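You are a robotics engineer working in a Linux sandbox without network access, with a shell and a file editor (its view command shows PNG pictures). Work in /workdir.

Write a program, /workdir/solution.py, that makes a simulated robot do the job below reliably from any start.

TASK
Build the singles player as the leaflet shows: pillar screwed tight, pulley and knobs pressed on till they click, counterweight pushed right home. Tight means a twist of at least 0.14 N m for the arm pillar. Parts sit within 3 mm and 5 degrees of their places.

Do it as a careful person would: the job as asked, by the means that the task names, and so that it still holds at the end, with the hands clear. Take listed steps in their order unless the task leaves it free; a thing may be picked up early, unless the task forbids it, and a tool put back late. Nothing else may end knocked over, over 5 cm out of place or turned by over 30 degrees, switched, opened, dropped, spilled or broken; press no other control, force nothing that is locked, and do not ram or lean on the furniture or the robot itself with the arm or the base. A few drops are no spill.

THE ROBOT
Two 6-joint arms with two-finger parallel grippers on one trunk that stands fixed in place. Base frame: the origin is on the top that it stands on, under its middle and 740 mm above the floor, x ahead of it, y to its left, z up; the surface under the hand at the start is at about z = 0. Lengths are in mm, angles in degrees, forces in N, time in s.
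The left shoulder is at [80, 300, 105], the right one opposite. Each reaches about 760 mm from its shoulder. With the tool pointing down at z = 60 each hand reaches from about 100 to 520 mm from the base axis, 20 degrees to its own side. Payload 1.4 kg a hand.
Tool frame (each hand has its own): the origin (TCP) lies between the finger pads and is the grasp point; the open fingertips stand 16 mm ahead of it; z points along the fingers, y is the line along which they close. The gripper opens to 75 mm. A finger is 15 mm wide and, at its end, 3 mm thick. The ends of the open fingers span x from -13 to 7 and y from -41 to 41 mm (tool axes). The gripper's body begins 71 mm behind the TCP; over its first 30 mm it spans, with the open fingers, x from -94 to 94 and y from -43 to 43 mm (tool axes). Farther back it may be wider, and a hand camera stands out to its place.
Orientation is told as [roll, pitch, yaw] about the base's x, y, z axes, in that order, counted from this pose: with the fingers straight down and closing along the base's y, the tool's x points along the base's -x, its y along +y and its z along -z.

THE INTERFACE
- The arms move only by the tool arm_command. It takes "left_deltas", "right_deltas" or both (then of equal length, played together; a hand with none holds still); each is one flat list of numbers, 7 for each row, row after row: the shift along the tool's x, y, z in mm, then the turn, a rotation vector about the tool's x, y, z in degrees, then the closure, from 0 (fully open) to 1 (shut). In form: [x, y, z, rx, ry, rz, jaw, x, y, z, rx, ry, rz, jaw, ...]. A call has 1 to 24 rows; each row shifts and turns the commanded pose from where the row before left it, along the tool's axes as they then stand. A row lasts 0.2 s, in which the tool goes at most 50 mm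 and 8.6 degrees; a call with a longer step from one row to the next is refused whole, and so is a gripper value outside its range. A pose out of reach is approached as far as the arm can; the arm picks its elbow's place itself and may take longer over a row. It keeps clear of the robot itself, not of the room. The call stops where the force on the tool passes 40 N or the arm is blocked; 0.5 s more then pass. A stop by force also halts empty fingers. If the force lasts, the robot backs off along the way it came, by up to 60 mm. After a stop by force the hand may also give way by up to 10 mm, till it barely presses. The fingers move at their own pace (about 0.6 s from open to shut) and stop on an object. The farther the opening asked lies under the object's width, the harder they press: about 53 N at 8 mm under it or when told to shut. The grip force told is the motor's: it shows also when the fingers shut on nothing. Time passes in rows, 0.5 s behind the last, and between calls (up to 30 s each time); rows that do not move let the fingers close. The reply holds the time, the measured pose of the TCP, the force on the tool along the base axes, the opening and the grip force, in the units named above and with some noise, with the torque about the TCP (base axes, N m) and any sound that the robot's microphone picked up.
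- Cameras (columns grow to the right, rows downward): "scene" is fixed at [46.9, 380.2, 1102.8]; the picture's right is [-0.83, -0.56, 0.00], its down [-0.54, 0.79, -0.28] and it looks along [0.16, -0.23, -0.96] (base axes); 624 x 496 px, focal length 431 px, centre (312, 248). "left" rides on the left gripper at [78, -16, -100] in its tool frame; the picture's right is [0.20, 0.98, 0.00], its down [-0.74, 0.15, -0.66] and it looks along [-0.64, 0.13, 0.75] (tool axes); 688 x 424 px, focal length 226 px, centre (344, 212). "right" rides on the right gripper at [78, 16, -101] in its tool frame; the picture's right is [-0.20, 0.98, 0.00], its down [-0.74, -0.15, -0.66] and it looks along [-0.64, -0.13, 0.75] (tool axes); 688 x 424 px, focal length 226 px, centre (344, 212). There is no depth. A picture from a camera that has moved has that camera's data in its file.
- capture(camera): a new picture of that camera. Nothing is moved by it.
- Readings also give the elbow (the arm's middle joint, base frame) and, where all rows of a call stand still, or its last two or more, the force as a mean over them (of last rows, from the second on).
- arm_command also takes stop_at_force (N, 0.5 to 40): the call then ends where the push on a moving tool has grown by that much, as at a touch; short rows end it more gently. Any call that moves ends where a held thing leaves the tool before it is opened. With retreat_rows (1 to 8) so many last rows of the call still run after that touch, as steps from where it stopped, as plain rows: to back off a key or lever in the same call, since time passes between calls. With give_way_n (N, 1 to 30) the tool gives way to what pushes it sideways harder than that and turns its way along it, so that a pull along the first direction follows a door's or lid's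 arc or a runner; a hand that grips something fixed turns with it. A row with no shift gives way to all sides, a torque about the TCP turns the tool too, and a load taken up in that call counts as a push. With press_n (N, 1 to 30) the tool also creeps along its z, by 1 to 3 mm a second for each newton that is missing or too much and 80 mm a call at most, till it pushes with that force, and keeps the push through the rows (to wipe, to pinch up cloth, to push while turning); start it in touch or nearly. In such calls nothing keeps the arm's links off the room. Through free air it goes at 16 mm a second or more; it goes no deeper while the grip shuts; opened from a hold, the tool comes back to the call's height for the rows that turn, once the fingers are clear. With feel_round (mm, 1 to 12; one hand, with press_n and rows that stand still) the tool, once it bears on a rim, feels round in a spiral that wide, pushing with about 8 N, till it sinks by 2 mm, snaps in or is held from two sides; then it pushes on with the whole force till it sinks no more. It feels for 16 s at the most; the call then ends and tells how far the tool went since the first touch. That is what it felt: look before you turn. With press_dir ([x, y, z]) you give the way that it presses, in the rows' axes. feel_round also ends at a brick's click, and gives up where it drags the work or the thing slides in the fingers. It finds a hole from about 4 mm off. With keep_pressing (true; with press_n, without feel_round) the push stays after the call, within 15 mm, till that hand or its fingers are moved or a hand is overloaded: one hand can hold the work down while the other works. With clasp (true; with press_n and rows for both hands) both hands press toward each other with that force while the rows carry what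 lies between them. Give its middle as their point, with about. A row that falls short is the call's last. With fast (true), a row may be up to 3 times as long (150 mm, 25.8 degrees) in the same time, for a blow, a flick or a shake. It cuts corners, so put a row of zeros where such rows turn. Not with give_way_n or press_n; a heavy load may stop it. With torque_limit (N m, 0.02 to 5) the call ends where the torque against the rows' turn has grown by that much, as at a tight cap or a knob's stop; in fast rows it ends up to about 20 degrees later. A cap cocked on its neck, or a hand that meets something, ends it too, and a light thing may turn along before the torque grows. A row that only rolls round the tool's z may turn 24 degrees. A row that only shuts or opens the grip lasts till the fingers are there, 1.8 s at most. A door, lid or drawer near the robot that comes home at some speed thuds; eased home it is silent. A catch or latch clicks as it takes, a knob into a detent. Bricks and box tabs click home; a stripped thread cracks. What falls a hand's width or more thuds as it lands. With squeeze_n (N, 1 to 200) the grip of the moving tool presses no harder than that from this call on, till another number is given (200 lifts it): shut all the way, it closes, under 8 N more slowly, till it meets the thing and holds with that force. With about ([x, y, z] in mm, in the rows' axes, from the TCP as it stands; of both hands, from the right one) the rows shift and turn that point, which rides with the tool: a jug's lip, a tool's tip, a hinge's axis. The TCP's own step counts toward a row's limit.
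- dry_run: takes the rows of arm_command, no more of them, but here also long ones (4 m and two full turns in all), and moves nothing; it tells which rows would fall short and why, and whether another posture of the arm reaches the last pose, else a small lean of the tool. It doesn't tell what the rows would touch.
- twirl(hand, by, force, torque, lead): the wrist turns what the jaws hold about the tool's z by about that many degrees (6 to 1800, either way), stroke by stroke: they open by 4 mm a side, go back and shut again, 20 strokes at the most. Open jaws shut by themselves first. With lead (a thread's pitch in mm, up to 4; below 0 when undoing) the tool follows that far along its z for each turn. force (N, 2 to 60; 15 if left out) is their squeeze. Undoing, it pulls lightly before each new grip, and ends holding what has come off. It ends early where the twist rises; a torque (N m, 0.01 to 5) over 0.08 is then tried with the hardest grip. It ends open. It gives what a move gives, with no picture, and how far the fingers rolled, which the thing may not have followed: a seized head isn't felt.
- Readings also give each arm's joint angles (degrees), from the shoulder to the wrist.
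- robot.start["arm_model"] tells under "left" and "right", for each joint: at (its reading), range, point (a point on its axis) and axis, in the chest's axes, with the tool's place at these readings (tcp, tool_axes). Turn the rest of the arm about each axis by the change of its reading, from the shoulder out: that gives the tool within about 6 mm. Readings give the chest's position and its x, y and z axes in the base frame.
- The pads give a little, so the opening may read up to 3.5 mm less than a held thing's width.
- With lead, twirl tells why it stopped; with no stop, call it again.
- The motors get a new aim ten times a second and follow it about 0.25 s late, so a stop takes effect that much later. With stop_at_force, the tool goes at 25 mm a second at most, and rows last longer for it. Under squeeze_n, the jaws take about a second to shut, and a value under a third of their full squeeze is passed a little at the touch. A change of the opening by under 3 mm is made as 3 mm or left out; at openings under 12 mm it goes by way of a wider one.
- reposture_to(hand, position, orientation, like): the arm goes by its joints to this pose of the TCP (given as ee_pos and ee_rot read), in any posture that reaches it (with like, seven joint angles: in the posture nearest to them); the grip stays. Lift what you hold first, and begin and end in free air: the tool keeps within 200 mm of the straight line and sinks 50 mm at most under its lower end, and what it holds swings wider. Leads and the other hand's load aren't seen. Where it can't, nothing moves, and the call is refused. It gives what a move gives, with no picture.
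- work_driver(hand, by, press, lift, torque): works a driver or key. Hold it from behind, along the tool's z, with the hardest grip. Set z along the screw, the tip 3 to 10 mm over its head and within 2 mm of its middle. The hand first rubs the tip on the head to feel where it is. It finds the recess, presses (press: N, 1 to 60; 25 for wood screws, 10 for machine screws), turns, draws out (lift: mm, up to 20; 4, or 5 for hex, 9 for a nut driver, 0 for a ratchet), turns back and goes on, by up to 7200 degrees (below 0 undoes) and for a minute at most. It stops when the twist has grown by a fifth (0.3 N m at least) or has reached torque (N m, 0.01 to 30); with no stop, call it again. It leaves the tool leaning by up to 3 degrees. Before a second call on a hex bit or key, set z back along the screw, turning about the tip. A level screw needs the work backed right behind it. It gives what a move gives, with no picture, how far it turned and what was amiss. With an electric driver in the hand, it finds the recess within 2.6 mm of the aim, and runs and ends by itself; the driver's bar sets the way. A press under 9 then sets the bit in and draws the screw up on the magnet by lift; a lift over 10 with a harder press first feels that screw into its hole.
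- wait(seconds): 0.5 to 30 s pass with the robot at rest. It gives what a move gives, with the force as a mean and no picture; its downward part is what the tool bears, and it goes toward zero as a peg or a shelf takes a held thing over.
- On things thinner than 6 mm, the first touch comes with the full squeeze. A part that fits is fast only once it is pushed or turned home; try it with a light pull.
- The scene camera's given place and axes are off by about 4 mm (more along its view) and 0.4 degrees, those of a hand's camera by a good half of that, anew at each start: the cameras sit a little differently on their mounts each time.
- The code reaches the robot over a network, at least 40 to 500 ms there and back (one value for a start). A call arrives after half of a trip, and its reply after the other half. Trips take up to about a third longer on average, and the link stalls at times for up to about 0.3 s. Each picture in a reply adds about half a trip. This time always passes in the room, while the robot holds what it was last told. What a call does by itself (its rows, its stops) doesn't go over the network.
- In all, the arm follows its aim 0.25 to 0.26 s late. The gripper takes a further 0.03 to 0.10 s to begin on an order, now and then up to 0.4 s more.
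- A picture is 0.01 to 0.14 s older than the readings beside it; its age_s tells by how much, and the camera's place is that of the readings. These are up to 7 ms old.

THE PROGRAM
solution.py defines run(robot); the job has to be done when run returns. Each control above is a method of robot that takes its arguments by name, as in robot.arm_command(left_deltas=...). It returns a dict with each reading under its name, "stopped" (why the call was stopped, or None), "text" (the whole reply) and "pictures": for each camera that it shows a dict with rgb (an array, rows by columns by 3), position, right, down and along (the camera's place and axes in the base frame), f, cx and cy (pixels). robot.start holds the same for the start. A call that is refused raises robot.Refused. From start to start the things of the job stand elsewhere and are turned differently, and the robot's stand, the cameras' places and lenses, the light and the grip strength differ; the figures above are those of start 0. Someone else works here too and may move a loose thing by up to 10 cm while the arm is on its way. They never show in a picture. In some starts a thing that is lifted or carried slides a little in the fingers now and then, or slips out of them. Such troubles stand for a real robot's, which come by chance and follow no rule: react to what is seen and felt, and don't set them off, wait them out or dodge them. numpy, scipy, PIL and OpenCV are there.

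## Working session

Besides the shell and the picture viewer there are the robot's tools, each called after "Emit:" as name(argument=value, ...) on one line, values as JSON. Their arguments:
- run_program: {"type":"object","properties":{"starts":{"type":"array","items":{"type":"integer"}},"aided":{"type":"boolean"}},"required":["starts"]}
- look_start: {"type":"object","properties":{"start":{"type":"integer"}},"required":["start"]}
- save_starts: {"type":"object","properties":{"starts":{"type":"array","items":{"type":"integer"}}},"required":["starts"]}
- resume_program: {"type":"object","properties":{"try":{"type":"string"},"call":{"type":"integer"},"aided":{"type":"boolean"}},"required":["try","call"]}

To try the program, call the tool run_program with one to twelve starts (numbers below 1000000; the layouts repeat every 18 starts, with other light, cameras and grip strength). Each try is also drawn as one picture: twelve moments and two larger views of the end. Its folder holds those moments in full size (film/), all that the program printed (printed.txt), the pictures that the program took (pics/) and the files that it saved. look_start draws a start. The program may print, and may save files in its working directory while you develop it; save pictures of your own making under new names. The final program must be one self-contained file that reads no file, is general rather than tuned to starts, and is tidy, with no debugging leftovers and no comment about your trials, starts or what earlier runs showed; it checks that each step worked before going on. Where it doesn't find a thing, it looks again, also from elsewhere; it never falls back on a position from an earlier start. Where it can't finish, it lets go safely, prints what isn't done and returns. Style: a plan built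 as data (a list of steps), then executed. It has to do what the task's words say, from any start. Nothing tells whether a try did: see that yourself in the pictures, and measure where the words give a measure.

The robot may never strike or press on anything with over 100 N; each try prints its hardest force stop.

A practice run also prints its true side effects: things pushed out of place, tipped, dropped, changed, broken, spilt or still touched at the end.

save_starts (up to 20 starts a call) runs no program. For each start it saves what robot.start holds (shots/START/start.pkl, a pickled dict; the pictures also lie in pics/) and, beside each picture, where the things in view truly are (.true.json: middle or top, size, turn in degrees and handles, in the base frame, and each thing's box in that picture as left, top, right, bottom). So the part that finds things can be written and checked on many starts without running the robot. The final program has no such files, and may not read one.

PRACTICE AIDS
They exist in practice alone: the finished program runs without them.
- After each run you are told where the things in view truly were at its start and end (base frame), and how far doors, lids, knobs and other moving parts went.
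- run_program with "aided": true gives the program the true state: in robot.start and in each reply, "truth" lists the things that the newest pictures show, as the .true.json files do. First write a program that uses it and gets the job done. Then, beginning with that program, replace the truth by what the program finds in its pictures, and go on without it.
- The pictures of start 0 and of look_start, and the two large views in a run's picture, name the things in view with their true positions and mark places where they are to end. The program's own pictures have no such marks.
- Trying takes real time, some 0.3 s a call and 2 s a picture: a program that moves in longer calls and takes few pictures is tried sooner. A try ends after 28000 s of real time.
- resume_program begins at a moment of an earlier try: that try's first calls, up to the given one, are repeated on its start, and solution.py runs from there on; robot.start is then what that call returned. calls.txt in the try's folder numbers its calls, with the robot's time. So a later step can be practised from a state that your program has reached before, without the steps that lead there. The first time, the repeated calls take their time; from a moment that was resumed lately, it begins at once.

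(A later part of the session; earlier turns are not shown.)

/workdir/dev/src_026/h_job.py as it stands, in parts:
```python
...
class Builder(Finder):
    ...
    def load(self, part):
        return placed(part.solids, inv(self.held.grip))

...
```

```bash
cd /workdir; cat dev/ed.py dev/hook.py dev/log.py dev/why.py dev/pv.py; cat dev/s9.py; cat dev/dt3.py; ls runs | tail -30; df -h /workdir | tail -1
```

```text
def sub(f,a,b):
    s=open(f).read()
    assert s.count(a)==1,(f,a,s.count(a))
    open(f,'w').write(s.replace(a,b))
A,B,C,D,E,F,G,H=['/workdir/src/'+n+'.py' for n in 'a_geom b_kit c_sight d_arm e_cell f_find g_plan h_job'.split()]
L='/workdir/dev/log.py'


# ======== development hook
import pickle as _pk, time as _time
np.set_printoptions(suppress=True, precision=2, linewidth=200)
_LOG = []
def angle_between(a, b): return np.degrees(np.arccos(np.clip(unit(a) @ unit(b), -1, 1)))
def say(*a, end='\n', **k):
    t = ' '.join(map(str, a)) + end; _LOG.append(t)
    if ECHO: print(t, end='')
    else: open('log.txt', 'a').write(t)
ECHO = not __import__('os').path.exists('solution.py') or __name__ in ('solution', 'solh', '__main__')
class Spy:
    def __init__(s, robot):
        s.r = robot; s.start = robot.start; s.Refused = robot.Refused; s.log = []; s.cks = {}; s.n0 = 0; s.truth = {}; s.last = robot.start; s.t0 = _time.time()
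        s.note(robot.start)
    @property
    def n(s): return s.n0 + len(s.log)
    def checkpoint(s, c):
        arms = [{k: copy.deepcopy(v) for k, v in a.__dict__.items() if k not in ("robot", "camera_body", "camera", "sounds")} | dict(blues=[np.vstack(a.camera.samples)[::30]] * 12) for a in c.arms]
        s.cks[s.n] = dict(arms=arms, mat=c.mat, plinth=c.plinth, leaflet=c.leaflet, loose={p.name: X for p, X in c.loose.items()}, built=len(c.built), truth=copy.deepcopy(s.truth))
        say(f'== checkpoint {s.n}: built {len(c.built)}')
    def restore(s, folder, n, cls):
        ck = _pk.load(open(folder + '/data.pkl', 'rb'))['cks'][n]; s.n0 = n
        c = cls.__new__(cls); st = s.start; s.start = _pk.load(open('/workdir/shots/0/start.pkl', 'rb')); c.__init__(s); s.start = st
        for a, d in zip(c.arms, ck['arms']): a.__dict__.update(d); a.camera.samples = d['blues']
        c.mat, c.plinth, c.leaflet, c.built = ck['mat'], ck['plinth'], ck['leaflet'], PLAN[:ck['built']]
        c.loose = {p: ck['loose'][p.name] for p in PARTS if p.name in ck['loose']}; s.truth = ck['truth']
        if 't' not in s.last: s.last = dict(t=0)
        return c
    def note(s, r):
        for t in r.get('truth') or []: s.truth[t['name']] = t
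    def __getattr__(s, name):
        def call(**k):
            r = getattr(s.r, name)(**k); s.note(r)
            if 't' in r: s.last = r
            s.log.append((name, k, {a: b for a, b in r.items() if a != 'pictures'}, {c: {a: b for a, b in p.items() if a != 'rgb'} for c, p in r.get('pictures', {}).items()}))
            extra = [l for l in r['text'].split('\n') if not re.match(r'(t:|head|left_|right_|chest|left joints|right joints|stops so far)', l)]
            if r['stopped']: extra.append('STOPPED ' + r['stopped'][:90])
            if extra and name not in ('capture', 'dry_run'): say(f'   [{s.n}]', name, *[f'{a}={b}' for a, b in k.items() if 'deltas' not in a and a != 'press_dir'], ':', ' | '.join(extra))
            return r
        return call
    def save(s, **more):
        _pk.dump(dict(log=s.log, cks=s.cks, n0=s.n0, start={a: b for a, b in s.start.items() if a != 'pictures'}, **more), open('data.pkl', 'wb'))
        print('calls', len(s.log), 'pictures', sum(l[0] == 'capture' for l in s.log), 'wall', round(_time.time() - s.t0), 'cpu', round(_time.process_time()), 'sim', s.last['t'])
def true_pose(part, t, cell):
    c = np.array(t['centre'], float); R = rz(t['yaw'])
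    if t['tilt'] > 60: R = R @ (rx(-90) if part is WEIGHT else ry(-90))
    elif t['tilt'] > 3:
        g = np.array([cell.on_mat(c + d) - cell.on_mat(c - d) for d in np.eye(3)[:2]]); R = rz(heading(g)) @ ry(-t['tilt'])
    P = dots_of(part.solids)
    return shift(*c) @ R @ shift(*-(P.min(0) + P.max(0)) / 2)
def true_fix(c, T):
    t = T['walnut plinth']; c.plinth = shift(*t['centre'][:2], PLINTH_TOP) @ rz(t['yaw'])
    t = T['counterweight']; t = T.get('blue work mat', dict(centre=[t['centre'][0], t['centre'][1] + 275])); c.mat = shift(*t['centre'][:2], MAT_TOP)
    t = T.get('singles player leaflet', dict(centre=[t['centre'][0] + 280, t['centre'][1]], yaw=-90)); c.leaflet = shift(*t['centre'][:2]) @ rz(t['yaw'] + 90) @ shift(-96)
class Replay:
    """Gives back the replies of an earlier try."""
    class Refused(Exception): pass
    def __init__(s, folder, n=0):
        import glob
        d = _pk.load(open(folder + '/data.pkl', 'rb')); s.log = d['log']; s.i = n - d['n0']; s.folder = folder
        files = sorted(glob.glob(folder + '/pics/*.png'), key=lambda f: int(f.split('/')[-1].split('_')[0]))
        s.start = dict(d['start'], pictures={})
        for f in files:
            if f.split('/')[-1].startswith('000_'):
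                import json; s.start['pictures'][f.split('_')[-1][:-4]] = dict({k: np.array(v) for k, v in json.load(open(f[:-3] + 'json')).items()}, rgb=cv2.imread(f)[..., ::-1].copy())
        shots = [i for i, l in enumerate(s.log) if l[0] == 'capture']
        s.files = dict(zip(shots, files[len(files) - len(shots):]))
    def __getattr__(s, name):
        def call(**k):
            if s.i >= len(s.log): raise SystemExit('end of log')
            n, _, r, pics = s.log[s.i]
            if n != name: raise SystemExit(f'diverged at {s.i}: {name} for {n}')
            r = dict(r, pictures={c: dict(p, rgb=cv2.imread(s.files[s.i])[..., ::-1].copy()) for c, p in pics.items()}); s.i += 1
            return r
        return call


def _r(x, n=1): return np.round(np.asarray(x, float), n) + 0
def _true(c, part, extra=False):
    T = c.robot.truth; t = T.get(part.name)
    if not t or 'walnut plinth' not in T: return ''
    p = T['walnut plinth']; P = shift(*p['centre'][:2], PLINTH_TOP) @ rz(p['yaw'])
    seat = P @ _SEATS[part.name]; D = dots_of(part.solids)
    rel = np.array(t['centre']) - move(seat, (D.min(0) + D.max(0)) / 2)
    return f" TRUE {t['centre'] if norm(rel) > 70 else 'rel' + str(_r(rel @ seat[:3, :3]))} yaw {t['yaw']} tilt {t['tilt']}" + (f" plinth {p['centre'][:2]} {p['yaw']}" if extra else '')
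_SEATS = {s.part.name: s.seat for s in PLAN}
def _line(c, what, *a): say(f'[{c.robot.n} t{c.robot.last["t"]:.0f}] {what}', *a)
def _wrap(cls, name):
    def deco(after):
        f = getattr(cls, name)
        def g(self, *a, **k):
            r = f(self, *a, **k); after(self, r, *a, **k); return r
        setattr(cls, name, g)
    return deco
_M = []; _T = []
_fit = fit
_F = []
def fit(*a, **k):
    r = _fit(*a, **k); _F.append(r); del _F[:-12]; return r
@_wrap(Finder, 'rated')
def _(c, r, views, part, seen, screens): _M.append((r, seen.support))
_study0 = Finder.study
def _study(c, view, part):
    X = c.loose[part]; _M.clear()
    try: _study0(c, view, part)
    finally: _line(c, 'study', part.name.split()[-1], 'merit', _r(max(_M), 2), 'change', _r(offset(part, c.loose[part], X)) if part in c.loose else 'GONE', 'at', _r(part.middle(c.loose.get(part, X)), 0), round(angle_between(c.loose.get(part, X)[:3, 2], UP)), _true(c, part))
Finder.study = _study
@_wrap(Finder, 'find')
def _(c, r, part, views, chart, hint=None): _line(c, 'find', part.name, len(views), _r(r.merit, 2), *([_r(part.middle(r.pose), 0), round(angle_between(r.pose[:3, 2], UP))] if r.merit else []), _true(c, part))
@_wrap(Builder, 'inspect')
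def _(c, r, view, part, screens=()):
    T = c.held.arm.tool(view.q); _line(c, '  held', 'sup', _r(r.support, 2), r.count, 'slid', _r(untwist(inv(T) @ r.pose @ c.taken.grip)), _true(c, part) if screens else '')
_seat0 = Builder.sight_seat
def _seat(c, view, step, screens):
    P = c.plinth; _F.clear(); r = None
    try: r = _seat0(c, view, step, screens); return r
    finally: _line(c, '  seat', 'sup', _r([f.support for f in _F], 2), _r(untwist(inv(P @ step.seat) @ r)) if r is not None else 'GONE')
Builder.sight_seat = _seat
_check0 = Builder.check
def _check(c, step, arm):
    _M.clear(); r = None
    try: r = _check0(c, step, arm); return r
    finally: _line(c, 'check', step.part.name.split()[-1], 'merit', _r(max(_M or [0]), 2), _r(offset(step.part, *r)) if r else 'GONE', 'fast', c.fast, _true(c, step.part, True))
Builder.check = _check
@_wrap(Builder, 'grasp')
def _(c, r, part, hold): _line(c, 'grasp', hold.arm.name, 'lean', round(angle_between(-hold.tool[:3, 2], UP)), 'width', _r(hold.arm.width - hold.width), 'miss', _r(untwist(inv(hold.tool) @ hold.arm.tool())))
@_wrap(Arm, 'push')
def _(a, r, goal, way, most, beyond=1.5): say(f'    [{a.robot.n}] push', most, 'short', _r(r), 'miss', _r(untwist(inv(goal) @ a.tool())), 'f', a.robot.last[a.name + '_force'], *a.sounds)
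@_wrap(Arm, 'creep')
def _(a, r, goal, way, until):
    m = (a.tool() - goal)[:3, 3]; s = -m @ way; say(f'    [{a.robot.n}] creep', until, r, 'short', _r(s), 'lateral', _r((m + s * way) @ goal[:3, :3]), 'rot', _r(untwist(inv(goal) @ a.tool())[3:]))
@_wrap(Builder, 'enter')
def _(c, r, step, goal, way): _line(c, 'enter', _r(r), 'of', step.travel)
@_wrap(Builder, 'stroke')
def _(c, r, hold, seat, span, squeeze, torque, pace): _line(c, 'stroke', span, squeeze, torque, '->', r[0], r[1], *([c.look(hold.arm) and _true(c, PILLAR, True)] if LOOKS and squeeze > 50 else []))
@_wrap(Builder, 'squeeze')
def _(c, r, step): _line(c, 'squeezed', c.fast)
@_wrap(Arm, 'grip')
def _(a, r, width, **k):
    if k.get('squeeze_n') == 45: say('    width', a.width)
@_wrap(Planner, 'next_carry')
def _(p, r, X): _line(p.cell, 'plan', p.part.name, r[0].arm.name, 'final' if r[2] else 'to ' + str(_r(r[1].pose[:3, 3], 0)), 'cost', _r([r[0].cost, r[1].cost]), 'q', _r(r[0].arm.solve(r[0].tool), 0), _r(r[0].arm.solve(r[1].tool), 0))
_recover0 = Builder.recover
def _recover(c, step, trouble):
    _line(c, 'TROUBLE', step.part.name, trouble); _T.append(1); 'purpose' not in str(trouble) and len(_T) < 14 and print('T', c.robot.n, step.part.name.split()[-1], trouble); _recover0(c, step, trouble)
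    if c.robot.last['t'] - c.t0 > CAP: raise _Skip
class _Skip(Exception): pass
CAP = 420
Builder.recover = _recover
_carry0 = Builder.carry_out
def _carry(c, step):
    c.robot.checkpoint(c); c.t0 = c.robot.last['t']
    if step.part is WEIGHT and PLAN[8] not in c.built or step.part is TONE_ARM and not (PLAN[6] in c.built and PLAN[7] in c.built) or c.t0 > 2200: return print('LEFT OUT', step.part.name)
    try: _carry0(c, step)
    except (_Skip, Trouble) as e:
        print('FAILED', step.part.name, e); say('FAILED', step.part.name, e)
        if c.held: raise Trouble('held')
Builder.carry_out = _carry
_prepare0 = Builder.prepare
def _prepare(c):
    if RESUME:
        d = c.robot.restore(*RESUME, Builder); c.__dict__.update(d.__dict__); PLAN[:] = PLAN[len(c.built):]; return
    _prepare0(c); T = c.robot.truth
    if 'walnut plinth' in T:
        p = T['walnut plinth']; G = c.plinth @ inv(shift(*p['centre'][:2], PLINTH_TOP) @ rz(p['yaw']))
        say('gauge', untwist(inv(c.plinth) @ G @ c.plinth), *[_r(a.errors) for a in c.arms])
    if STEPS: PLAN[:] = [PLAN[i] for i in STEPS]
Builder.prepare = _prepare
STEPS = RESUME = None
LOOKS = True
_run = run
def run(robot):
    spy = Spy(robot)
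    try: _run(spy)
    finally:
        if not isinstance(robot, Replay): spy.save()
from pv import *
def cell(run,n=None):
    f='/workdir/runs/'+run;d=_pk_load(f) if 0 else __import__('pickle').load(open(f+'/data.pkl','rb'))
    class F:
        start=__import__('pickle').load(open('/workdir/shots/0/start.pkl','rb'))
        class Refused(Exception): pass
        def dry_run(**k): raise F.Refused
    spy=Spy(F);c=spy.restore(f,n or max(d['cks']),Builder);return c,d
if __name__=='__main__':
  for run in sys.argv[1:]:
    c,d=cell(run);st=PLAN[len(c.built)];P=Planner(c,st);X=c.loose[st.part]
    print(run,st.part.name,'seatings',len(P.seatings()),'takings',len(P.takings(X)),X[:3,3],angle_between(X[:3,2],UP),'dry runs',sum(l[0]=='dry_run' for l in d['log']))
import sys;sys.path.insert(0,'/workdir/dev')
from solh import *
def views_of(folder):
    """{call: view with the calibrated pose}, truth after each call"""
    f='/workdir/runs/'+folder;R=Replay(f,_pk_load(f)['n0']);d=_pk_load(f)
    class F: start=__import__('pickle').load(open('/workdir/shots/0/start.pkl','rb'));Refused=Exception
    spy=Spy(F);c=spy.restore(f,min(d['cks']),Cell);T=dict(spy.truth);out={}
    for i,(n,k,r,p) in enumerate(d['log']):
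        for t in r.get('truth') or []: T[t['name']]=t
        if 't' in r:
            for a in c.arms: a.take(r)
        if n=='capture' and k['camera']!='scene':
            arm=c.arms[k['camera']=='right'];out[i+1+d['n0']]=(arm,arm.q,arm.width,R.files[i],p[k['camera']],dict(T),c.other(arm).q)
    def get(n):
        arm,q,w,file,p,T,q2=out[n];rgb=cv2.imread(file)[...,::-1].copy();v=View(dict(p,rgb=rgb));v.names=arm.camera.colour_names(v);v.arm,v.q,v.width,v.truth=arm,q,w,T;v.beside=sum(c.other(arm).body(q2),[]);arm.aim_view(v);return v
    return c,get,out,d
def _pk_load(f): return __import__('pickle').load(open(f+'/data.pkl','rb'))
def tile(v,solids,centre,half=45,sc=5,draw=True):
    u=v.pixels(centre[None])[0].round().astype(int);o=u-half
    im=cv2.resize(np.pad(v.rgb[...,::-1],((200,200),(200,200),(0,0)))[o[1]+200:o[1]+200+2*half,o[0]+200:o[0]+200+2*half],None,fx=sc,fy=sc,interpolation=cv2.INTER_CUBIC)
    if draw:
        P=np.vstack([s.edges(v.eye)[0] for s in solids]);P=P[v.sees(P,(),solids)]
        for x,y in (v.pixels(P)-o+.5)*sc-.5: cv2.circle(im,(int(round(x)),int(round(y))),1,(0,255,0),-1)
    return im
def sheet(ims,n=4):
    h=max(i.shape[0] for i in ims);w=max(i.shape[1] for i in ims)
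    ims=[np.pad(i,((0,h-i.shape[0]),(0,w-i.shape[1]),(0,0))) for i in ims];ims+=[0*ims[0]]*(-len(ims)%n)
    cv2.imwrite('/workdir/dev/v.png',np.vstack([np.hstack(ims[i:i+n]) for i in range(0,len(ims),n)]))
def seat_of(v,c,part):
    f=fit([v],PLINTH,c.plinth,(5,5,4,1,1,1.5));return f.pose@PLAN[PARTS.index(part)].seat
from s6 import *
def world(s):
    c=Builder(Fake(s));T=truth(s);true_fix(c,T)
    for p in PARTS:
        if p.name in T:
            X=true_pose(p,T[p.name],c);c.loose[p]=X if 3<T[p.name]['tilt']<60 or p is WEIGHT else c.laid(p,X,p.middle(X))
    return c
def lean(h): T=h.tool;return int(round(np.degrees(np.arcsin(T[2,0]))))
if __name__=='__main__':
  for s in map(int,sys.argv[1:]):
    c=world(s);out=[];t=time.time()
    for st in PLAN:
        o=st.part.name.split()[-1][:5]+':'
        if st.part in c.loose:
          for n in range(4):
            try: a,b,fin=Planner(c,st).next_carry(c.loose[st.part])
            except Trouble as e: o+='!!'+str(e);break
            o+=f'{a.arm.name[0].upper()}{lean(a)}/{lean(b)}'+('' if fin else f'@{b.pose[0,3]:.0f},{b.pose[1,3]:.0f}>')
            if fin:break
            X=b.pose;c.loose[st.part]=c.laid(st.part,untilted(squared(st.part,X) if X[2,2]<.7 else X),st.part.middle(X))
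          try:
            if st.how=='squeeze': h=Planner(c,st).pinch(19);o+=f'+{h.arm.name[0]}{lean(h)}'
            if st.how=='screw': h=Planner(c,st).strokes();o+=f'+{h[0].arm.name[0]}{lean(h[0])}x{len(h)}'
          except Trouble as e: o+='!!'+str(e)
          del c.loose[st.part]
        c.built.append(st);out.append(o)
    print(s,*out,round(time.time()-t))
from pl import *
def judge(part,X,t,c):
    P=dots_of(part.solids);m=move(X,(P.min(0)+P.max(0))/2);tilt=angle_between(X[:3,2],UP)
    if part.two_faced: tilt=min(tilt,180-tilt)
    e=norm(m-t['centre']);dy=0
    if part.folds: dy=(heading(X[:,0])-t['yaw']+180/part.folds)%(360/part.folds)-180/part.folds
    return e,tilt-t['tilt'],dy
if __name__=='__main__':
  for run in sys.argv[1:]:
    c,T=prep(run);t=time.time();R={};c.loose={};c.survey=lambda *a:[];o=[]
    p=T['walnut plinth'];G=shift(*p['centre'][:2],PLINTH_TOP)@rz(p['yaw'])@inv(c.plinth)
    f0=c.find
    def find(p,*a): r=f0(p,*a);R.setdefault(p,r);return r
    c.find=find
    try: c.seek(PARTS,known=c.views)
    except Exception as e: o.append(repr(e))
    for p in SEARCH_ORDER:
        if p not in c.loose or p.name not in T: o.append(p.name.split()[-1]+' NONE');continue
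        e,dt,dy=judge(p,G@R[p].pose,T[p.name],c)
        bad=e>8 or abs(dt)>8 or abs(dy)>4
        o.append(f"{p.name.split()[-1][:4]} {R[p][0]*100:.0f}"+(f' !e{e:.0f} t{dt:.0f} y{dy:.0f}!' if bad else ''))
    print(run[-2:],*o,round(time.time()-t),flush=True)
024_start84
024_start85
024_start87
024_start88
024_start89
024_start93
025_start100
025_start102
025_start103
025_start105
025_start106
025_start107
025_start111
025_start90
025_start91
025_start92
025_start94
025_start96
026_start108
026_start112
026_start113
026_start114
026_start115
026_start116
026_start117
026_start119
026_start120
026_start122
026_start129
026_start130
/dev/vda        252G  4.1G   78G   6% /
```

```bash
cd /workdir; grep -n -A14 "plan counterweight" runs/026_start114/log.txt | cut -c1-200 | head -50; echo; grep -n -A12 "plan counterweight" runs/026_start116/log.txt | cut -c1-200 | head -40
```

```text
192:[587 t886] plan counterweight right final cost [0.1 1.4] q [ 10.  -5. 131.  28.  97.   9.] [ 54.  41.  61.  37. 100. -48.]
193-[590 t891] study counterweight merit [0.84 0.79] change [ 0.  -3.3  5.3 -1.3  0.   0. ] at [ 359. -267.   23.] 90  TRUE [355.0, -265.0, 23.0] yaw -90.0 tilt 90
194-[594 t896] TROUBLE counterweight the counterweight is not rightly between the fingers
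195:[596 t898] plan counterweight right final cost [3.1 1.4] q [  9.  -4. 131.  28.  97.   7.] [ 54.  41.  61.  37. 100. -48.]
196-[599 t899] study counterweight merit [0.84 0.78] change [ 0.   1.8 -0.5 -0.2  0.   0. ] at [ 359. -265.   23.] 90  TRUE [355.0, -265.0, 23.0] yaw -90.0 tilt 90
197-[602 t903] TROUBLE counterweight the counterweight is not rightly between the fingers
198-[617 t929] find counterweight 4 0.66 [ 355. -265.   23.] 90  TRUE [355.0, -265.0, 23.0] yaw -90.0 tilt 90
199:[617 t929] plan counterweight right final cost [6.1 1.4] q [ 10.  -5. 131.  28.  98.  12.] [ 54.  41.  61.  37. 100. -48.]
200-[621 t937] study counterweight merit [0.83 0.77] change [ 0.  -0.8  3.9 -4.3  0.   0. ] at [ 358. -266.   23.] 90  TRUE [355.0, -265.0, 23.0] yaw -90.0 tilt 90
201-[624 t941] TROUBLE counterweight the counterweight is not rightly between the fingers
202-[640 t965] find counterweight 4 0.67 [ 356. -263.   23.] 90  TRUE [355.0, -265.0, 23.0] yaw -90.0 tilt 90
203:[640 t965] plan counterweight right final cost [9.1 1.4] q [ 10.  -5. 131.  28.  97.   9.] [ 54.  41.  61.  37. 100. -48.]
204-[643 t969] study counterweight merit [0.84 0.79] change [ 0.  -2.6  3.  -0.9  0.   0. ] at [ 359. -266.   23.] 90  TRUE [355.0, -265.0, 23.0] yaw -90.0 tilt 90
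205-[648 t974] TROUBLE counterweight the counterweight is not rightly between the fingers
206-FAILED counterweight the counterweight is not rightly between the fingers
207-== checkpoint 650: built 9
208-[650 t977] plan volume knob right final cost [0. 0.] q [ -6.  -7. 133.  36.  96.   8.] [38. 28. 81. 52. 94.  5.]
209-[653 t979] study knob merit [0.88 0.83] change [ 0.3 -2.5  0.   0.   0.   0. ] at [ 317. -336.   17.] 0  TRUE [315.0, -335.0, 17.0] yaw -90.0 tilt 0
210-[657 t983] grasp right lean 15 width -1.9 miss [-1.   0.6  0.3  0.1 -0.1  0. ]
211-[659 t985]   held sup 0.73 146 slid [0.3 0.2 0.2 0.  0.  0. ] 
212-[662 t988]   held sup 0.72 147 slid [ 0.5  0.2 -0.2  0.   0.1  0. ]  TRUE rel[-2.  -2.5 19. ] yaw -43.0 tilt 0
213-[662 t988]   seat sup [0.74] [ 0.6  1.9  0.4  0.7 -0.3  0.2]
214-    [665] creep 13.5 True short 13.2 lateral [-0.8  0.2  0.2] rot [-0.3  0.2 -0.1]
215-[666 t991]   held sup 0.75 147 slid [ 0.6  0.3 -0.4  0.   0.1  0. ]  TRUE rel[ 0.1  1.5 13. ] yaw -42.0 tilt 1
216-[666 t991]   seat sup [0.73] [ 1.4  0.7  0.4  0.6 -0.4  0. ]
217-    [672] creep 6.5 False short 9.3 lateral [-0.2  0.5  0.1] rot [0.2 0.2 0. ]

178:[508 t897] plan counterweight right final cost [0.7 1.5] q [-30.  39.  75.  74.  93. -34.] [  62.    2.  111.   80.  101. -113.]
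179-[511 t904] study counterweight merit [0.82 0.82] change [ 0.   0.3 -1.3  3.4  0.   0. ] at [ 358. -514.   23.] 90  TRUE [355.0, -515.0, 23.0] yaw -90.0 tilt 90
180-[517 t912] TROUBLE counterweight the counterweight is not rightly between the fingers
181:[519 t915] plan counterweight right final cost [3.7 1.5] q [-31.  40.  74.  75.  93. -31.] [  62.    2.  111.   80.  101. -113.]
182-[522 t917] study counterweight merit [0.81 0.83] change [ 0.  -0.2  0.2 -0.3  0.   0. ] at [ 358. -514.   23.] 90  TRUE [355.0, -515.0, 23.0] yaw -90.0 tilt 90
183-[525 t922] grasp right lean 8 width -0.1 miss [-0.8 -0.2  1.1 -0.3  0.   0.1]
184-[527 t923]   held sup 0.86 173 slid [-0.6 -0.5 -1.3  0.   0.   0. ] 
185-[531 t934]   held sup 0.84 173 slid [-0.4 -0.4 -1.5  0.   0.   0. ]  TRUE rel[-4.2  1.  35.6] yaw 84.0 tilt 90
186-[531 t934]   seat sup [0.82] [ 0.8 -0.3 -0.8  0.5 -0.4 -0.1]
187-    [538] creep 30.2 True short 30.3 lateral [0.  0.3 0.3] rot [-0.2  0.3 -0.3]
188-[539 t942]   held sup 0.85 142 slid [-0.4 -0.4 -1.6  0.   0.   0. ]  TRUE rel[-0.6 -1.  30. ] yaw 85.0 tilt 90
189-[539 t942]   seat sup [0.84] [-0.2 -0.4 -1.5  0.6 -0.2  0. ]
190-    [547] creep 23.2 True short 23.2 lateral [-0.1  1.1  0.4] rot [ 0.1  0.4 -0.1]
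191-    [550] creep 20.5 True short 20.4 lateral [ 0.1  0.  -0.5] rot [ 0.2  1.  -0.2]
192-    [552] push 3.5 short -5.0 miss [ 4.9  0.8  1.2  0.3 -0.3  0. ] f [-2.0, -1.4, -1.8]
193-[554 t958]   held sup 0.85 124 slid [-0.4 -0.4 -1.6  0.   0.   0. ]  TRUE rel[-1.5 -1.   9.8] yaw 84.0 tilt 90
```

```bash
cd /workdir; grep -h -A3 "study counterweight" runs/02[56]_*/log.txt | grep -E "grasp|held" | cut -c1-160 | head -70
```

```text
[592 t1088] grasp right lean 0 width -0.1 miss [ 0.4  0.7  2.4  0.   0.4 -0.1]
[594 t1090]   held sup 0.68 146 slid [-0.8 -0.8 -1.   0.   0.   0. ] 
[598 t1099]   held sup 0.65 146 slid [-1.  -0.9 -1.   0.   0.   0. ] 
[616 t1130] grasp right lean 15 width -0.8 miss [-0.8 -0.8  0.3  0.   0.1 -0.2]
[618 t1132]   held sup 0.67 171 slid [ 0.3 -0.7 -0.1  0.   0.   0. ] 
[621 t1139]   held sup 0.56 171 slid [ 0.3 -0.6 -0.8  0.   0.   0. ]  TRUE rel[-1.1  0.  41.4] yaw -164.0 tilt 90
[575 t1033] grasp right lean 23 width -0.4 miss [ 0.3  0.1  0.7  0.  -0.3 -0.5]
[577 t1035]   held sup 0.82 146 slid [-1.2 -0.6 -1.6  0.   0.   0. ] 
[580 t1040]   held sup 0.81 97 slid [-1.3 -0.6 -1.6  0.   0.   0. ]  TRUE rel[-1.3  5.  33. ] yaw -90.0 tilt 89
[564 t982] grasp left lean 15 width -0.2 miss [ 0.2  0.   0.9 -0.4 -0.2 -0.1]
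[566 t984]   held sup 0.82 165 slid [ 0.7  0.5 -0.4  0.   0.   0. ] 
[570 t992]   held sup 0.73 153 slid [ 0.8  0.4 -0.5  0.   0.   0. ]  TRUE rel[-0.8 -3.  34.1] yaw -11.0 tilt 89
[549 t793] grasp left lean 17 width -0.8 miss [-0.1  0.4 -1.8  0.3 -0.7  0.1]
[551 t794]   held sup 0.84 168 slid [ 0.2  0.2 -0.5  0.   0.   0. ] 
[555 t801]   held sup 0.72 155 slid [ 0.3  0.2 -0.5  0.   0.   0. ]  TRUE rel[-3.3  4.  36. ] yaw 1.0 tilt 89
[559 t984] grasp left lean 15 width -0.3 miss [ 0.7  0.9 -0.3  1.   0.6  0.4]
[561 t986]   held sup 0.87 144 slid [-0.7  0.3 -1.4  0.   0.   0. ] 
[564 t991]   held sup 0.8 134 slid [-0.4  0.2 -1.7  0.   0.   0. ]  TRUE rel[-2.3  0.  37. ] yaw -90.0 tilt 90
[539 t899] grasp right lean 23 width -0.4 miss [-0.3  1.3  0.9 -0.2  0.1  0.1]
[541 t900]   held sup 0.8 160 slid [-0.3 -0.4 -1.4  0.   0.   0. ] 
[544 t906]   held sup 0.82 123 slid [-0.1 -0.3 -1.8  0.   0.   0. ]  TRUE rel[-1.3  1.  35. ] yaw -90.0 tilt 90
[740 t1046] grasp right lean 0 width -0.2 miss [-0.3  0.3  0.8  0.2  0.1  0.1]
[742 t1048]   held sup 0.77 172 slid [-0.4 -0.2 -0.7  0.   0.   0. ] 
[746 t1056]   held sup 0.73 172 slid [-0.5 -0.2 -0.7  0.   0.   0. ] 
[767 t1083] grasp right lean 15 width -0.8 miss [-1.1  1.2  0.7 -0.1 -0.2  0. ]
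[769 t1084]   held sup 0.79 174 slid [ 1.4 -0.2 -0.2  0.   0.   0. ] 
[772 t1089]   held sup 0.72 176 slid [ 1.9 -0.1 -0.9  0.   0.1  0. ]  TRUE rel[-3.5  3.  39.9] yaw 166.0 tilt 91
[523 t903] grasp right lean 23 width -0.2 miss [ 1.  -0.6  0.6  0.1  0.   0.1]
[525 t905]   held sup 0.85 144 slid [-0.6 -0.3 -0.9  0.   0.   0. ] 
[530 t922]   held sup 0.78 117 slid [-0.6 -0.3 -1.1  0.   0.   0. ]  TRUE rel[-1.3  0.  36. ] yaw -90.0 tilt 90
[546 t953] grasp left lean 7 width -0.1 miss [-0.4  0.  -0.2 -0.4 -0.4  0. ]
[548 t955]   held sup 0.84 173 slid [ 0.5  0.3 -0.6  0.   0.   0. ] 
[552 t963]   held sup 0.77 164 slid [ 0.6  0.3 -0.6  0.   0.   0. ]  TRUE rel[ 1.1  1.  37.2] yaw 10.0 tilt 90
[643 t938] grasp right lean 15 width -0.8 miss [ 0.4  0.6  0.9  0.  -0.1 -0.1]
[645 t940]   held sup 0.83 153 slid [ 0.1 -0.3 -0.5  0.   0.   0. ] 
[648 t942]   held sup 0.75 138 slid [ 0.2 -0.3 -0.7  0.   0.   0. ]  TRUE rel[-2.3 -2.  34. ] yaw -90.0 tilt 90
[627 t931] grasp right lean 23 width -0.4 miss [-0.1  0.6 -0.3 -0.1 -0.1  0. ]
[629 t932]   held sup 0.85 157 slid [ 0.3 -0.5 -0.6  0.   0.   0. ] 
[633 t944]   held sup 0.79 145 slid [ 0.5 -0.5 -0.9  0.   0.   0. ]  TRUE rel[ 0.7 -3.  36. ] yaw -85.0 tilt 90
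[601 t1084] grasp right lean 22 width -0.3 miss [ 0.2  1.6  1.2 -0.4  0.2  0.1]
[603 t1086]   held sup 0.77 157 slid [-0.4 -0.3 -0.5  0.   0.   0. ] 
[607 t1098]   held sup 0.69 131 slid [-0.6 -0.3 -0.2  0.   0.   0. ]  TRUE rel[-4.1  3.  34.7] yaw 3.0 tilt 89
[550 t909] grasp left lean 27 width -0.8 miss [-1.9 -1.6 -0.9  0.4 -0.6  0.1]
[552 t910]   held sup 0.86 158 slid [ 0.1  0.2 -0.7  0.   0.   0. ] 
[555 t915]   held sup 0.87 124 slid [ 0.2  0.1 -0.9  0.   0.   0. ]  TRUE rel[-1.3  1.  34. ] yaw -90.0 tilt 89
[779 t1057] grasp left lean 27 width -0.5 miss [ 0.1  4.8  1.  -0.6 -1.1  0.6]
[781 t1059]   held sup 0.78 142 slid [-2.8  0.9 -3.7  0.   0.   0. ] 
[785 t1066]   held sup 0.71 130 slid [-2.6  0.8 -4.2  0.   0.1  0. ]  TRUE rel[-3.4 -6.  35.5] yaw -84.0 tilt 89
[550 t805] grasp right lean 15 width -0.2 miss [ 1.   0.4  0.2 -0.6  0.8 -0.3]
[552 t807]   held sup 0.85 149 slid [-0.1 -0.2 -0.3  0.   0.   0. ] 
[555 t811]   held sup 0.76 126 slid [ 0.1 -0.1 -0.5  0.   0.   0. ]  TRUE rel[-3.  -2.  33.3] yaw -79.0 tilt 90
[535 t919] grasp right lean 15 width -0.6 miss [-0.5  0.2 -0.7 -0.2 -0.2 -0.1]
[537 t920]   held sup 0.87 162 slid [ 0.4 -0.1  0.1  0.   0.   0. ] 
[540 t925]   held sup 0.8 139 slid [0.4 0.  0.1 0.  0.  0. ]  TRUE rel[-3.3  1.  35. ] yaw -90.0 tilt 90
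[525 t922] grasp right lean 8 width -0.1 miss [-0.8 -0.2  1.1 -0.3  0.   0.1]
[527 t923]   held sup 0.86 173 slid [-0.6 -0.5 -1.3  0.   0.   0. ] 
[531 t934]   held sup 0.84 173 slid [-0.4 -0.4 -1.5  0.   0.   0. ]  TRUE rel[-4.2  1.  35.6] yaw 84.0 tilt 90
[547 t839] grasp right lean 23 width -0.2 miss [ 1.1  0.6  0.  -0.4 -0.2  0.1]
[549 t841]   held sup 0.84 147 slid [ 0.2 -0.2 -0.3  0.   0.   0. ] 
[552 t845]   held sup 0.85 110 slid [ 0.3 -0.2 -0.4  0.   0.   0. ]  TRUE rel[-1.3  1.  34. ] yaw -90.0 tilt 89
[667 t942] grasp right lean 8 width -0.1 miss [-0.2  0.8  0.3  0.7  0.7 -0.3]
[669 t944]   held sup 0.84 170 slid [-0.2 -0.5 -0.8  0.   0.   0. ] 
[672 t950]   held sup 0.6 170 slid [-0.2 -0.5 -0.8  0.   0.   0. ]  TRUE rel[-1.8 -1.  39. ] yaw 170.0 tilt 90
[821 t1162] grasp right lean 22 width -0.3 miss [ 0.7  0.4  1.  -0.2  0.1  0.3]
[823 t1164]   held sup 0.75 148 slid [-0.9 -0.7 -1.2  0.   0.   0. ] 
[826 t1169]   held sup 0.77 110 slid [-1.1 -0.8 -1.1  0.   0.   0. ]  TRUE rel[ 1.7  3.  36. ] yaw -90.0 tilt 89
[1334 t2084] grasp right lean 0 width -0.2 miss [-1.  -0.3  0.3  0.2 -0.2  0.1]
[1336 t2086]   held sup 0.73 171 slid [-0.6 -0.7 -0.7  0.   0.   0. ] 
[1340 t2094]   held sup 0.7 171 slid [-0.7 -0.7 -0.7  0.   0.   0. ] 
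[1359 t2120] grasp right lean 15 width -0.6 miss [-0.1  0.4  0.3  0.2 -0.2 -0.2]
```

```bash
cd /workdir; python3 - <<'E'
import pickle,collections,re,glob
c=collections.Counter();ex={}
for f in glob.glob('runs/026*/data.pkl'):
    d=pickle.load(open(f,'rb'))
    for l in d['log']:
        if l[0]=='dry_run':
            t=l[2]['text'];k=re.sub(r'[-\d.]+(, )?','',t)[:150];c[k]+=1;ex[k]=t
for k,n in c.most_common(8): print(n,ex[k][:420],'\n')
E
grep -n -B3 -A3 "come down" runs/026_start130/log.txt runs/026_start115/log.txt | cut -c1-230
```

```text
1220 every row is in reach 

99 left hand would fall short: row 8, 9, 10, 11, 12, 13, 14, 15, 16, 17, 18 (row 8: the arm would meet the other arm; short by 40.0 mm and 9.0 degrees; another posture of the arm reaches the last pose) 

98 left hand would fall short: row 8, 9, 10, 11, 12, 13, 14, 15, 16, 17, 18 (row 8: the arm would meet the other arm; short by 119.0 mm and 24.0 degrees; no clear posture reaches the last pose from here; it does with the tool turned by [-8.0, -28.0, 8.0] degrees about the base axes) 

84 left hand would fall short: row 7, 8, 9, 10, 11, 12, 13, 14, 15, 16, 17, 18 (row 7: the arm would meet the other arm; short by 58.0 mm and 12.0 degrees; no clear posture reaches the last pose from here) 

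65 left hand would fall short: row 8, 9, 10, 11, 12, 13, 14, 15, 16, 17, 18 (row 8: the arm would meet the robot's body; short by 33.0 mm and 6.0 degrees; another posture of the arm reaches the last pose) 

47 left hand would fall short: row 16, 17, 18 (row 16: the arm would meet the robot's body; short by 7.0 mm and 2.0 degrees; no clear posture reaches the last pose from here; it does with the tool turned by [-2.0, 10.0, -11.0] degrees about the base axes) 

42 right hand would fall short: row 14, 15, 16, 17, 18 (row 14: the arm would meet the robot's body; short by 23.0 mm and 0.0 degrees; no clear posture reaches the last pose from here; it does with the tool turned by [-9.0, 12.0, 1.0] degrees about the base axes) 

37 right hand would fall short: row 16, 17 (row 16: the arm would meet the robot's body; short by 51.0 mm and 11.0 degrees; another posture of the arm reaches the last pose) 

runs/026_start130/log.txt-193-== checkpoint 633: built 9
runs/026_start130/log.txt-194-[633 t1019] plan counterweight left final cost [0.6 0.3] q [54. 36. 80. 37. 98. 49.] [ 35.  36.  62.  63. 105.  37.]
runs/026_start130/log.txt-195-[636 t1024] study counterweight merit [0.86 0.81] change [ 0.  -0.3  0.3 -4.7  0.   0. ] at [ 356. -115.   23.] 90  TRUE [355.0, -115.0, 23.0] yaw -90.0 tilt 90
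runs/026_start130/log.txt:196:[638 t1028] TROUBLE counterweight the fingers have come down on something
runs/026_start130/log.txt-197-[640 t1030] plan counterweight left final cost [3.6 0.3] q [ 55.  36.  80.  38. 100.  54.] [ 35.  36.  62.  63. 105.  37.]
runs/026_start130/log.txt-198-[643 t1032] study counterweight merit [0.84 0.78] change [ 0.   0.3 -0.6  0.1  0.   0. ] at [ 356. -114.   23.] 90  TRUE [355.0, -115.0, 23.0] yaw -90.0 tilt 90
runs/026_start130/log.txt-199-[651 t1041] grasp left lean 27 width -0.8 miss [-3.2 -3.  -5.4  1.1  0.  -0.5]
--
runs/026_start115/log.txt-96-== checkpoint 296: built 5
runs/026_start115/log.txt-97-[296 t528] plan singles adapter left final cost [0.3 0.1] q [ 80.  43.  67.  64.  90. -78.] [48. 26. 78. 59. 92.  3.]
runs/026_start115/log.txt-98-[299 t533] study adapter merit [0.71 0.87] change [-1.6 -0.4  0.2 -2.2  0.6  0. ] at [ 183. -143.   11.] 13  TRUE [185.0, -142.0, 11.0] yaw 154.0 tilt 14
runs/026_start115/log.txt:99:[301 t537] TROUBLE singles adapter the fingers have come down on something
runs/026_start115/log.txt-100-[303 t540] plan singles adapter left final cost [0.3 0.1] q [ 81.  40.  72.  59. 118.  77.] [48. 26. 78. 59. 92.  3.]
runs/026_start115/log.txt-101-[307 t548] study adapter merit [0.83 0.88] change [ 2.4  0.9 -0.2  0.2 -0.8  0. ] at [ 186. -143.   11.] 14  TRUE [185.0, -142.0, 11.0] yaw 154.0 tilt 14
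runs/026_start115/log.txt-102-[315 t558] grasp left lean 29 width -1.5 miss [-1.   0.6 -1.3 -0.1 -0.1 -0.3]
```

```bash
cd /workdir; cat dev/tj.py; export OMP_NUM_THREADS=1 OPENBLAS_NUM_THREADS=1; cd dev; python3 tj.py 026_start130 635 652
```

```text
"""joint-level trace: tj.py RUN n0 n1 (lead = commanded - reached, per joint)"""
from pv import *
run,n0,n1=sys.argv[1],int(sys.argv[2]),int(sys.argv[3])
c,get,out,d=views_of(run)
for a in c.arms: a.take(d['start']);a.aim=a.frames(a.q)[-1]
for i,(n,k,r,p) in enumerate(d['log']):
    N=i+1+d['n0']
    if 't' not in r: continue
    for a in c.arms:
        q0=a.q;T0=a.tool();a.take(r)
        if n=='arm_command' and a.name+'_deltas' in k:
            for row in np.array(k[a.name+'_deltas']).reshape(-1,7): a.aim=a.aim@twist(row[:6])
            if r['stopped']: a.aim=a.frames(a.q)[-1]
            if n0<=N<=n1: print(N,'lead0/PLAY',((a.joints(a.aim)-q0)/PLAY).round(1),'lead/PLAY',((a.joints(a.aim)-a.q)/PLAY).round(1),'dq',(a.q-q0).round(2),'dx',(a.tool()-T0)[:3,3].round(1),'f',r[a.name+'_force'])
        elif n=='reposture_to' and k['hand']==a.name: a.aim=read_pose(k['position'],k['orientation'])
635 lead0/PLAY [ 66.    9.6   8.6 -42.5   8.   86.7] lead/PLAY [ 1.2 -1.7  1.9 -1.6  0.7  0.2] dq [ 19.45   7.9    3.15 -13.92   2.54  34.6 ] dx [ -80.7 -164.   -61.8] f [4.2, -4.7, 1.2]
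637 lead0/PLAY [  2.9   1.4  13.7 -17.6   7.   12.3] lead/PLAY [ 1.6  0.9  1.7 -1.8  1.7  0.2] dq [ 0.41  0.32  5.65 -5.36  1.87  4.85] dx [ -0.5   0.7 -27.1] f [0.9, -0.7, 1.0]
638 lead0/PLAY [ 1.7  1.7  5.9 -9.   2.   0.4] lead/PLAY [ 1.3  1.3  1.5 -1.8  1.6  0. ] dq [ 0.13  0.28  2.06 -2.44  0.12  0.15] dx [ -0.7  -0.2 -10.7] f [0.8, 1.4, 2.2]
639 lead0/PLAY [ 1.3  1.3  1.5 -1.8  1.6  0. ] lead/PLAY [ 1.3  1.3  1.3 -1.7  1.7 -0.3] dq [-0.   -0.01  0.11 -0.03 -0.03  0.13] dx [-0.3  0.2 -0.5] f [1.9, 0.7, 1.7]
640 lead0/PLAY [ -1.1  -3.  -16.8  26.3   1.2  -2.1] lead/PLAY [ 0.4 -1.8 -0.6  1.1  1.5 -1.7] dq [-0.44 -0.84 -7.65  8.59 -0.13 -0.16] dx [ 3.   1.2 39.2] f [0.0, 0.0, -3.1]
642 lead0/PLAY [ 2.6  0.9 -0.7  1.4  2.1 -1.7] lead/PLAY [ 1.5  0.6  0.3 -0.5  1.8 -1.6] dq [ 0.34  0.16 -0.45  0.65  0.09 -0.05] dx [-2.7 -0.9  0.3] f [-0.6, 1.2, -0.2]
644 lead0/PLAY [  1.7   1.5  14.8 -21.6   1.8  -1.6] lead/PLAY [ 1.4  0.8  2.5 -2.9  1.9 -1.7] dq [ 0.07  0.52  5.78 -6.36 -0.03  0.05] dx [ -0.5   0.  -28.8] f [1.0, -0.6, 1.5]
645 lead0/PLAY [  1.5   1.4   7.  -10.6   1.9  -1.7] lead/PLAY [ 1.3  0.8  2.4 -3.   1.6 -1.7] dq [ 0.05  0.43  2.12 -2.59  0.1   0.01] dx [ -0.1   0.1 -12.1] f [0.6, 0.9, 2.4]
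646 lead0/PLAY [ 0.6  1.4  1.6 -1.9  0.7 -1.5] lead/PLAY [ 0.6  1.2  1.5 -1.9  0.3 -1.6] dq [ 0.    0.14  0.04 -0.02  0.12  0.03] dx [ 0.1  0.4 -1.4] f [-0.7, 0.6, 2.2]
647 lead0/PLAY [ 0.6  1.5  1.5 -1.9  0.3  0.3] lead/PLAY [ 0.6  0.9  1.3 -1.5  0.5 -0.8] dq [-0.01  0.45  0.11 -0.12 -0.06  0.45] dx [-0.4  0.1 -4.2] f [0.3, 2.3, 0.4]
648 lead0/PLAY [ 0.6 -1.5  1.3 -1.5  0.5 -0.8] lead/PLAY [ 0.7 -1.4  1.3 -1.3  0.4 -0.8] dq [-0.04 -0.06  0.01 -0.07  0.05  0.  ] dx [ 0.6 -0.   0.6] f [-0.2, -1.5, -2.2]
649 lead0/PLAY [ 0.6 -1.7  1.3 -1.3 -1.4 -2.6] lead/PLAY [ 0.5 -1.6  1.1 -1.  -0.7 -2.2] dq [ 0.01 -0.05  0.08 -0.08 -0.22 -0.15] dx [-0.6 -0.3  0.1] f [5.0, -6.2, -1.1]
650 lead0/PLAY [ 0.5 -1.9  1.1 -1.  -0.3 -2.7] lead/PLAY [ 0.4 -1.5  1.1 -1.5 -0.9 -1.9] dq [ 0.05 -0.28  0.01  0.14  0.18 -0.33] dx [-0.1  0.5  2. ] f [4.0, -6.4, -0.7]
651 lead0/PLAY [ 0.4 -1.5  1.1 -1.5 -0.9 -1.9] lead/PLAY [ 1.  -0.6  1.1 -0.5  0.9 -2.2] dq [-0.18 -0.68 -0.02 -0.31 -0.62  0.1 ] dx [ 0.9 -1.9  6.4] f [0.9, -2.0, -0.6]
652 lead0/PLAY [ -1.1  -3.1 -16.4  25.8   0.9  -2.1] lead/PLAY [-0.2 -1.8 -0.5 -0.3  0.9 -1.9] dq [-0.28 -0.89 -7.5   8.87  0.01 -0.1 ] dx [ 1.1  2.1 38.3] f [-0.3, -0.5, -2.6]
```

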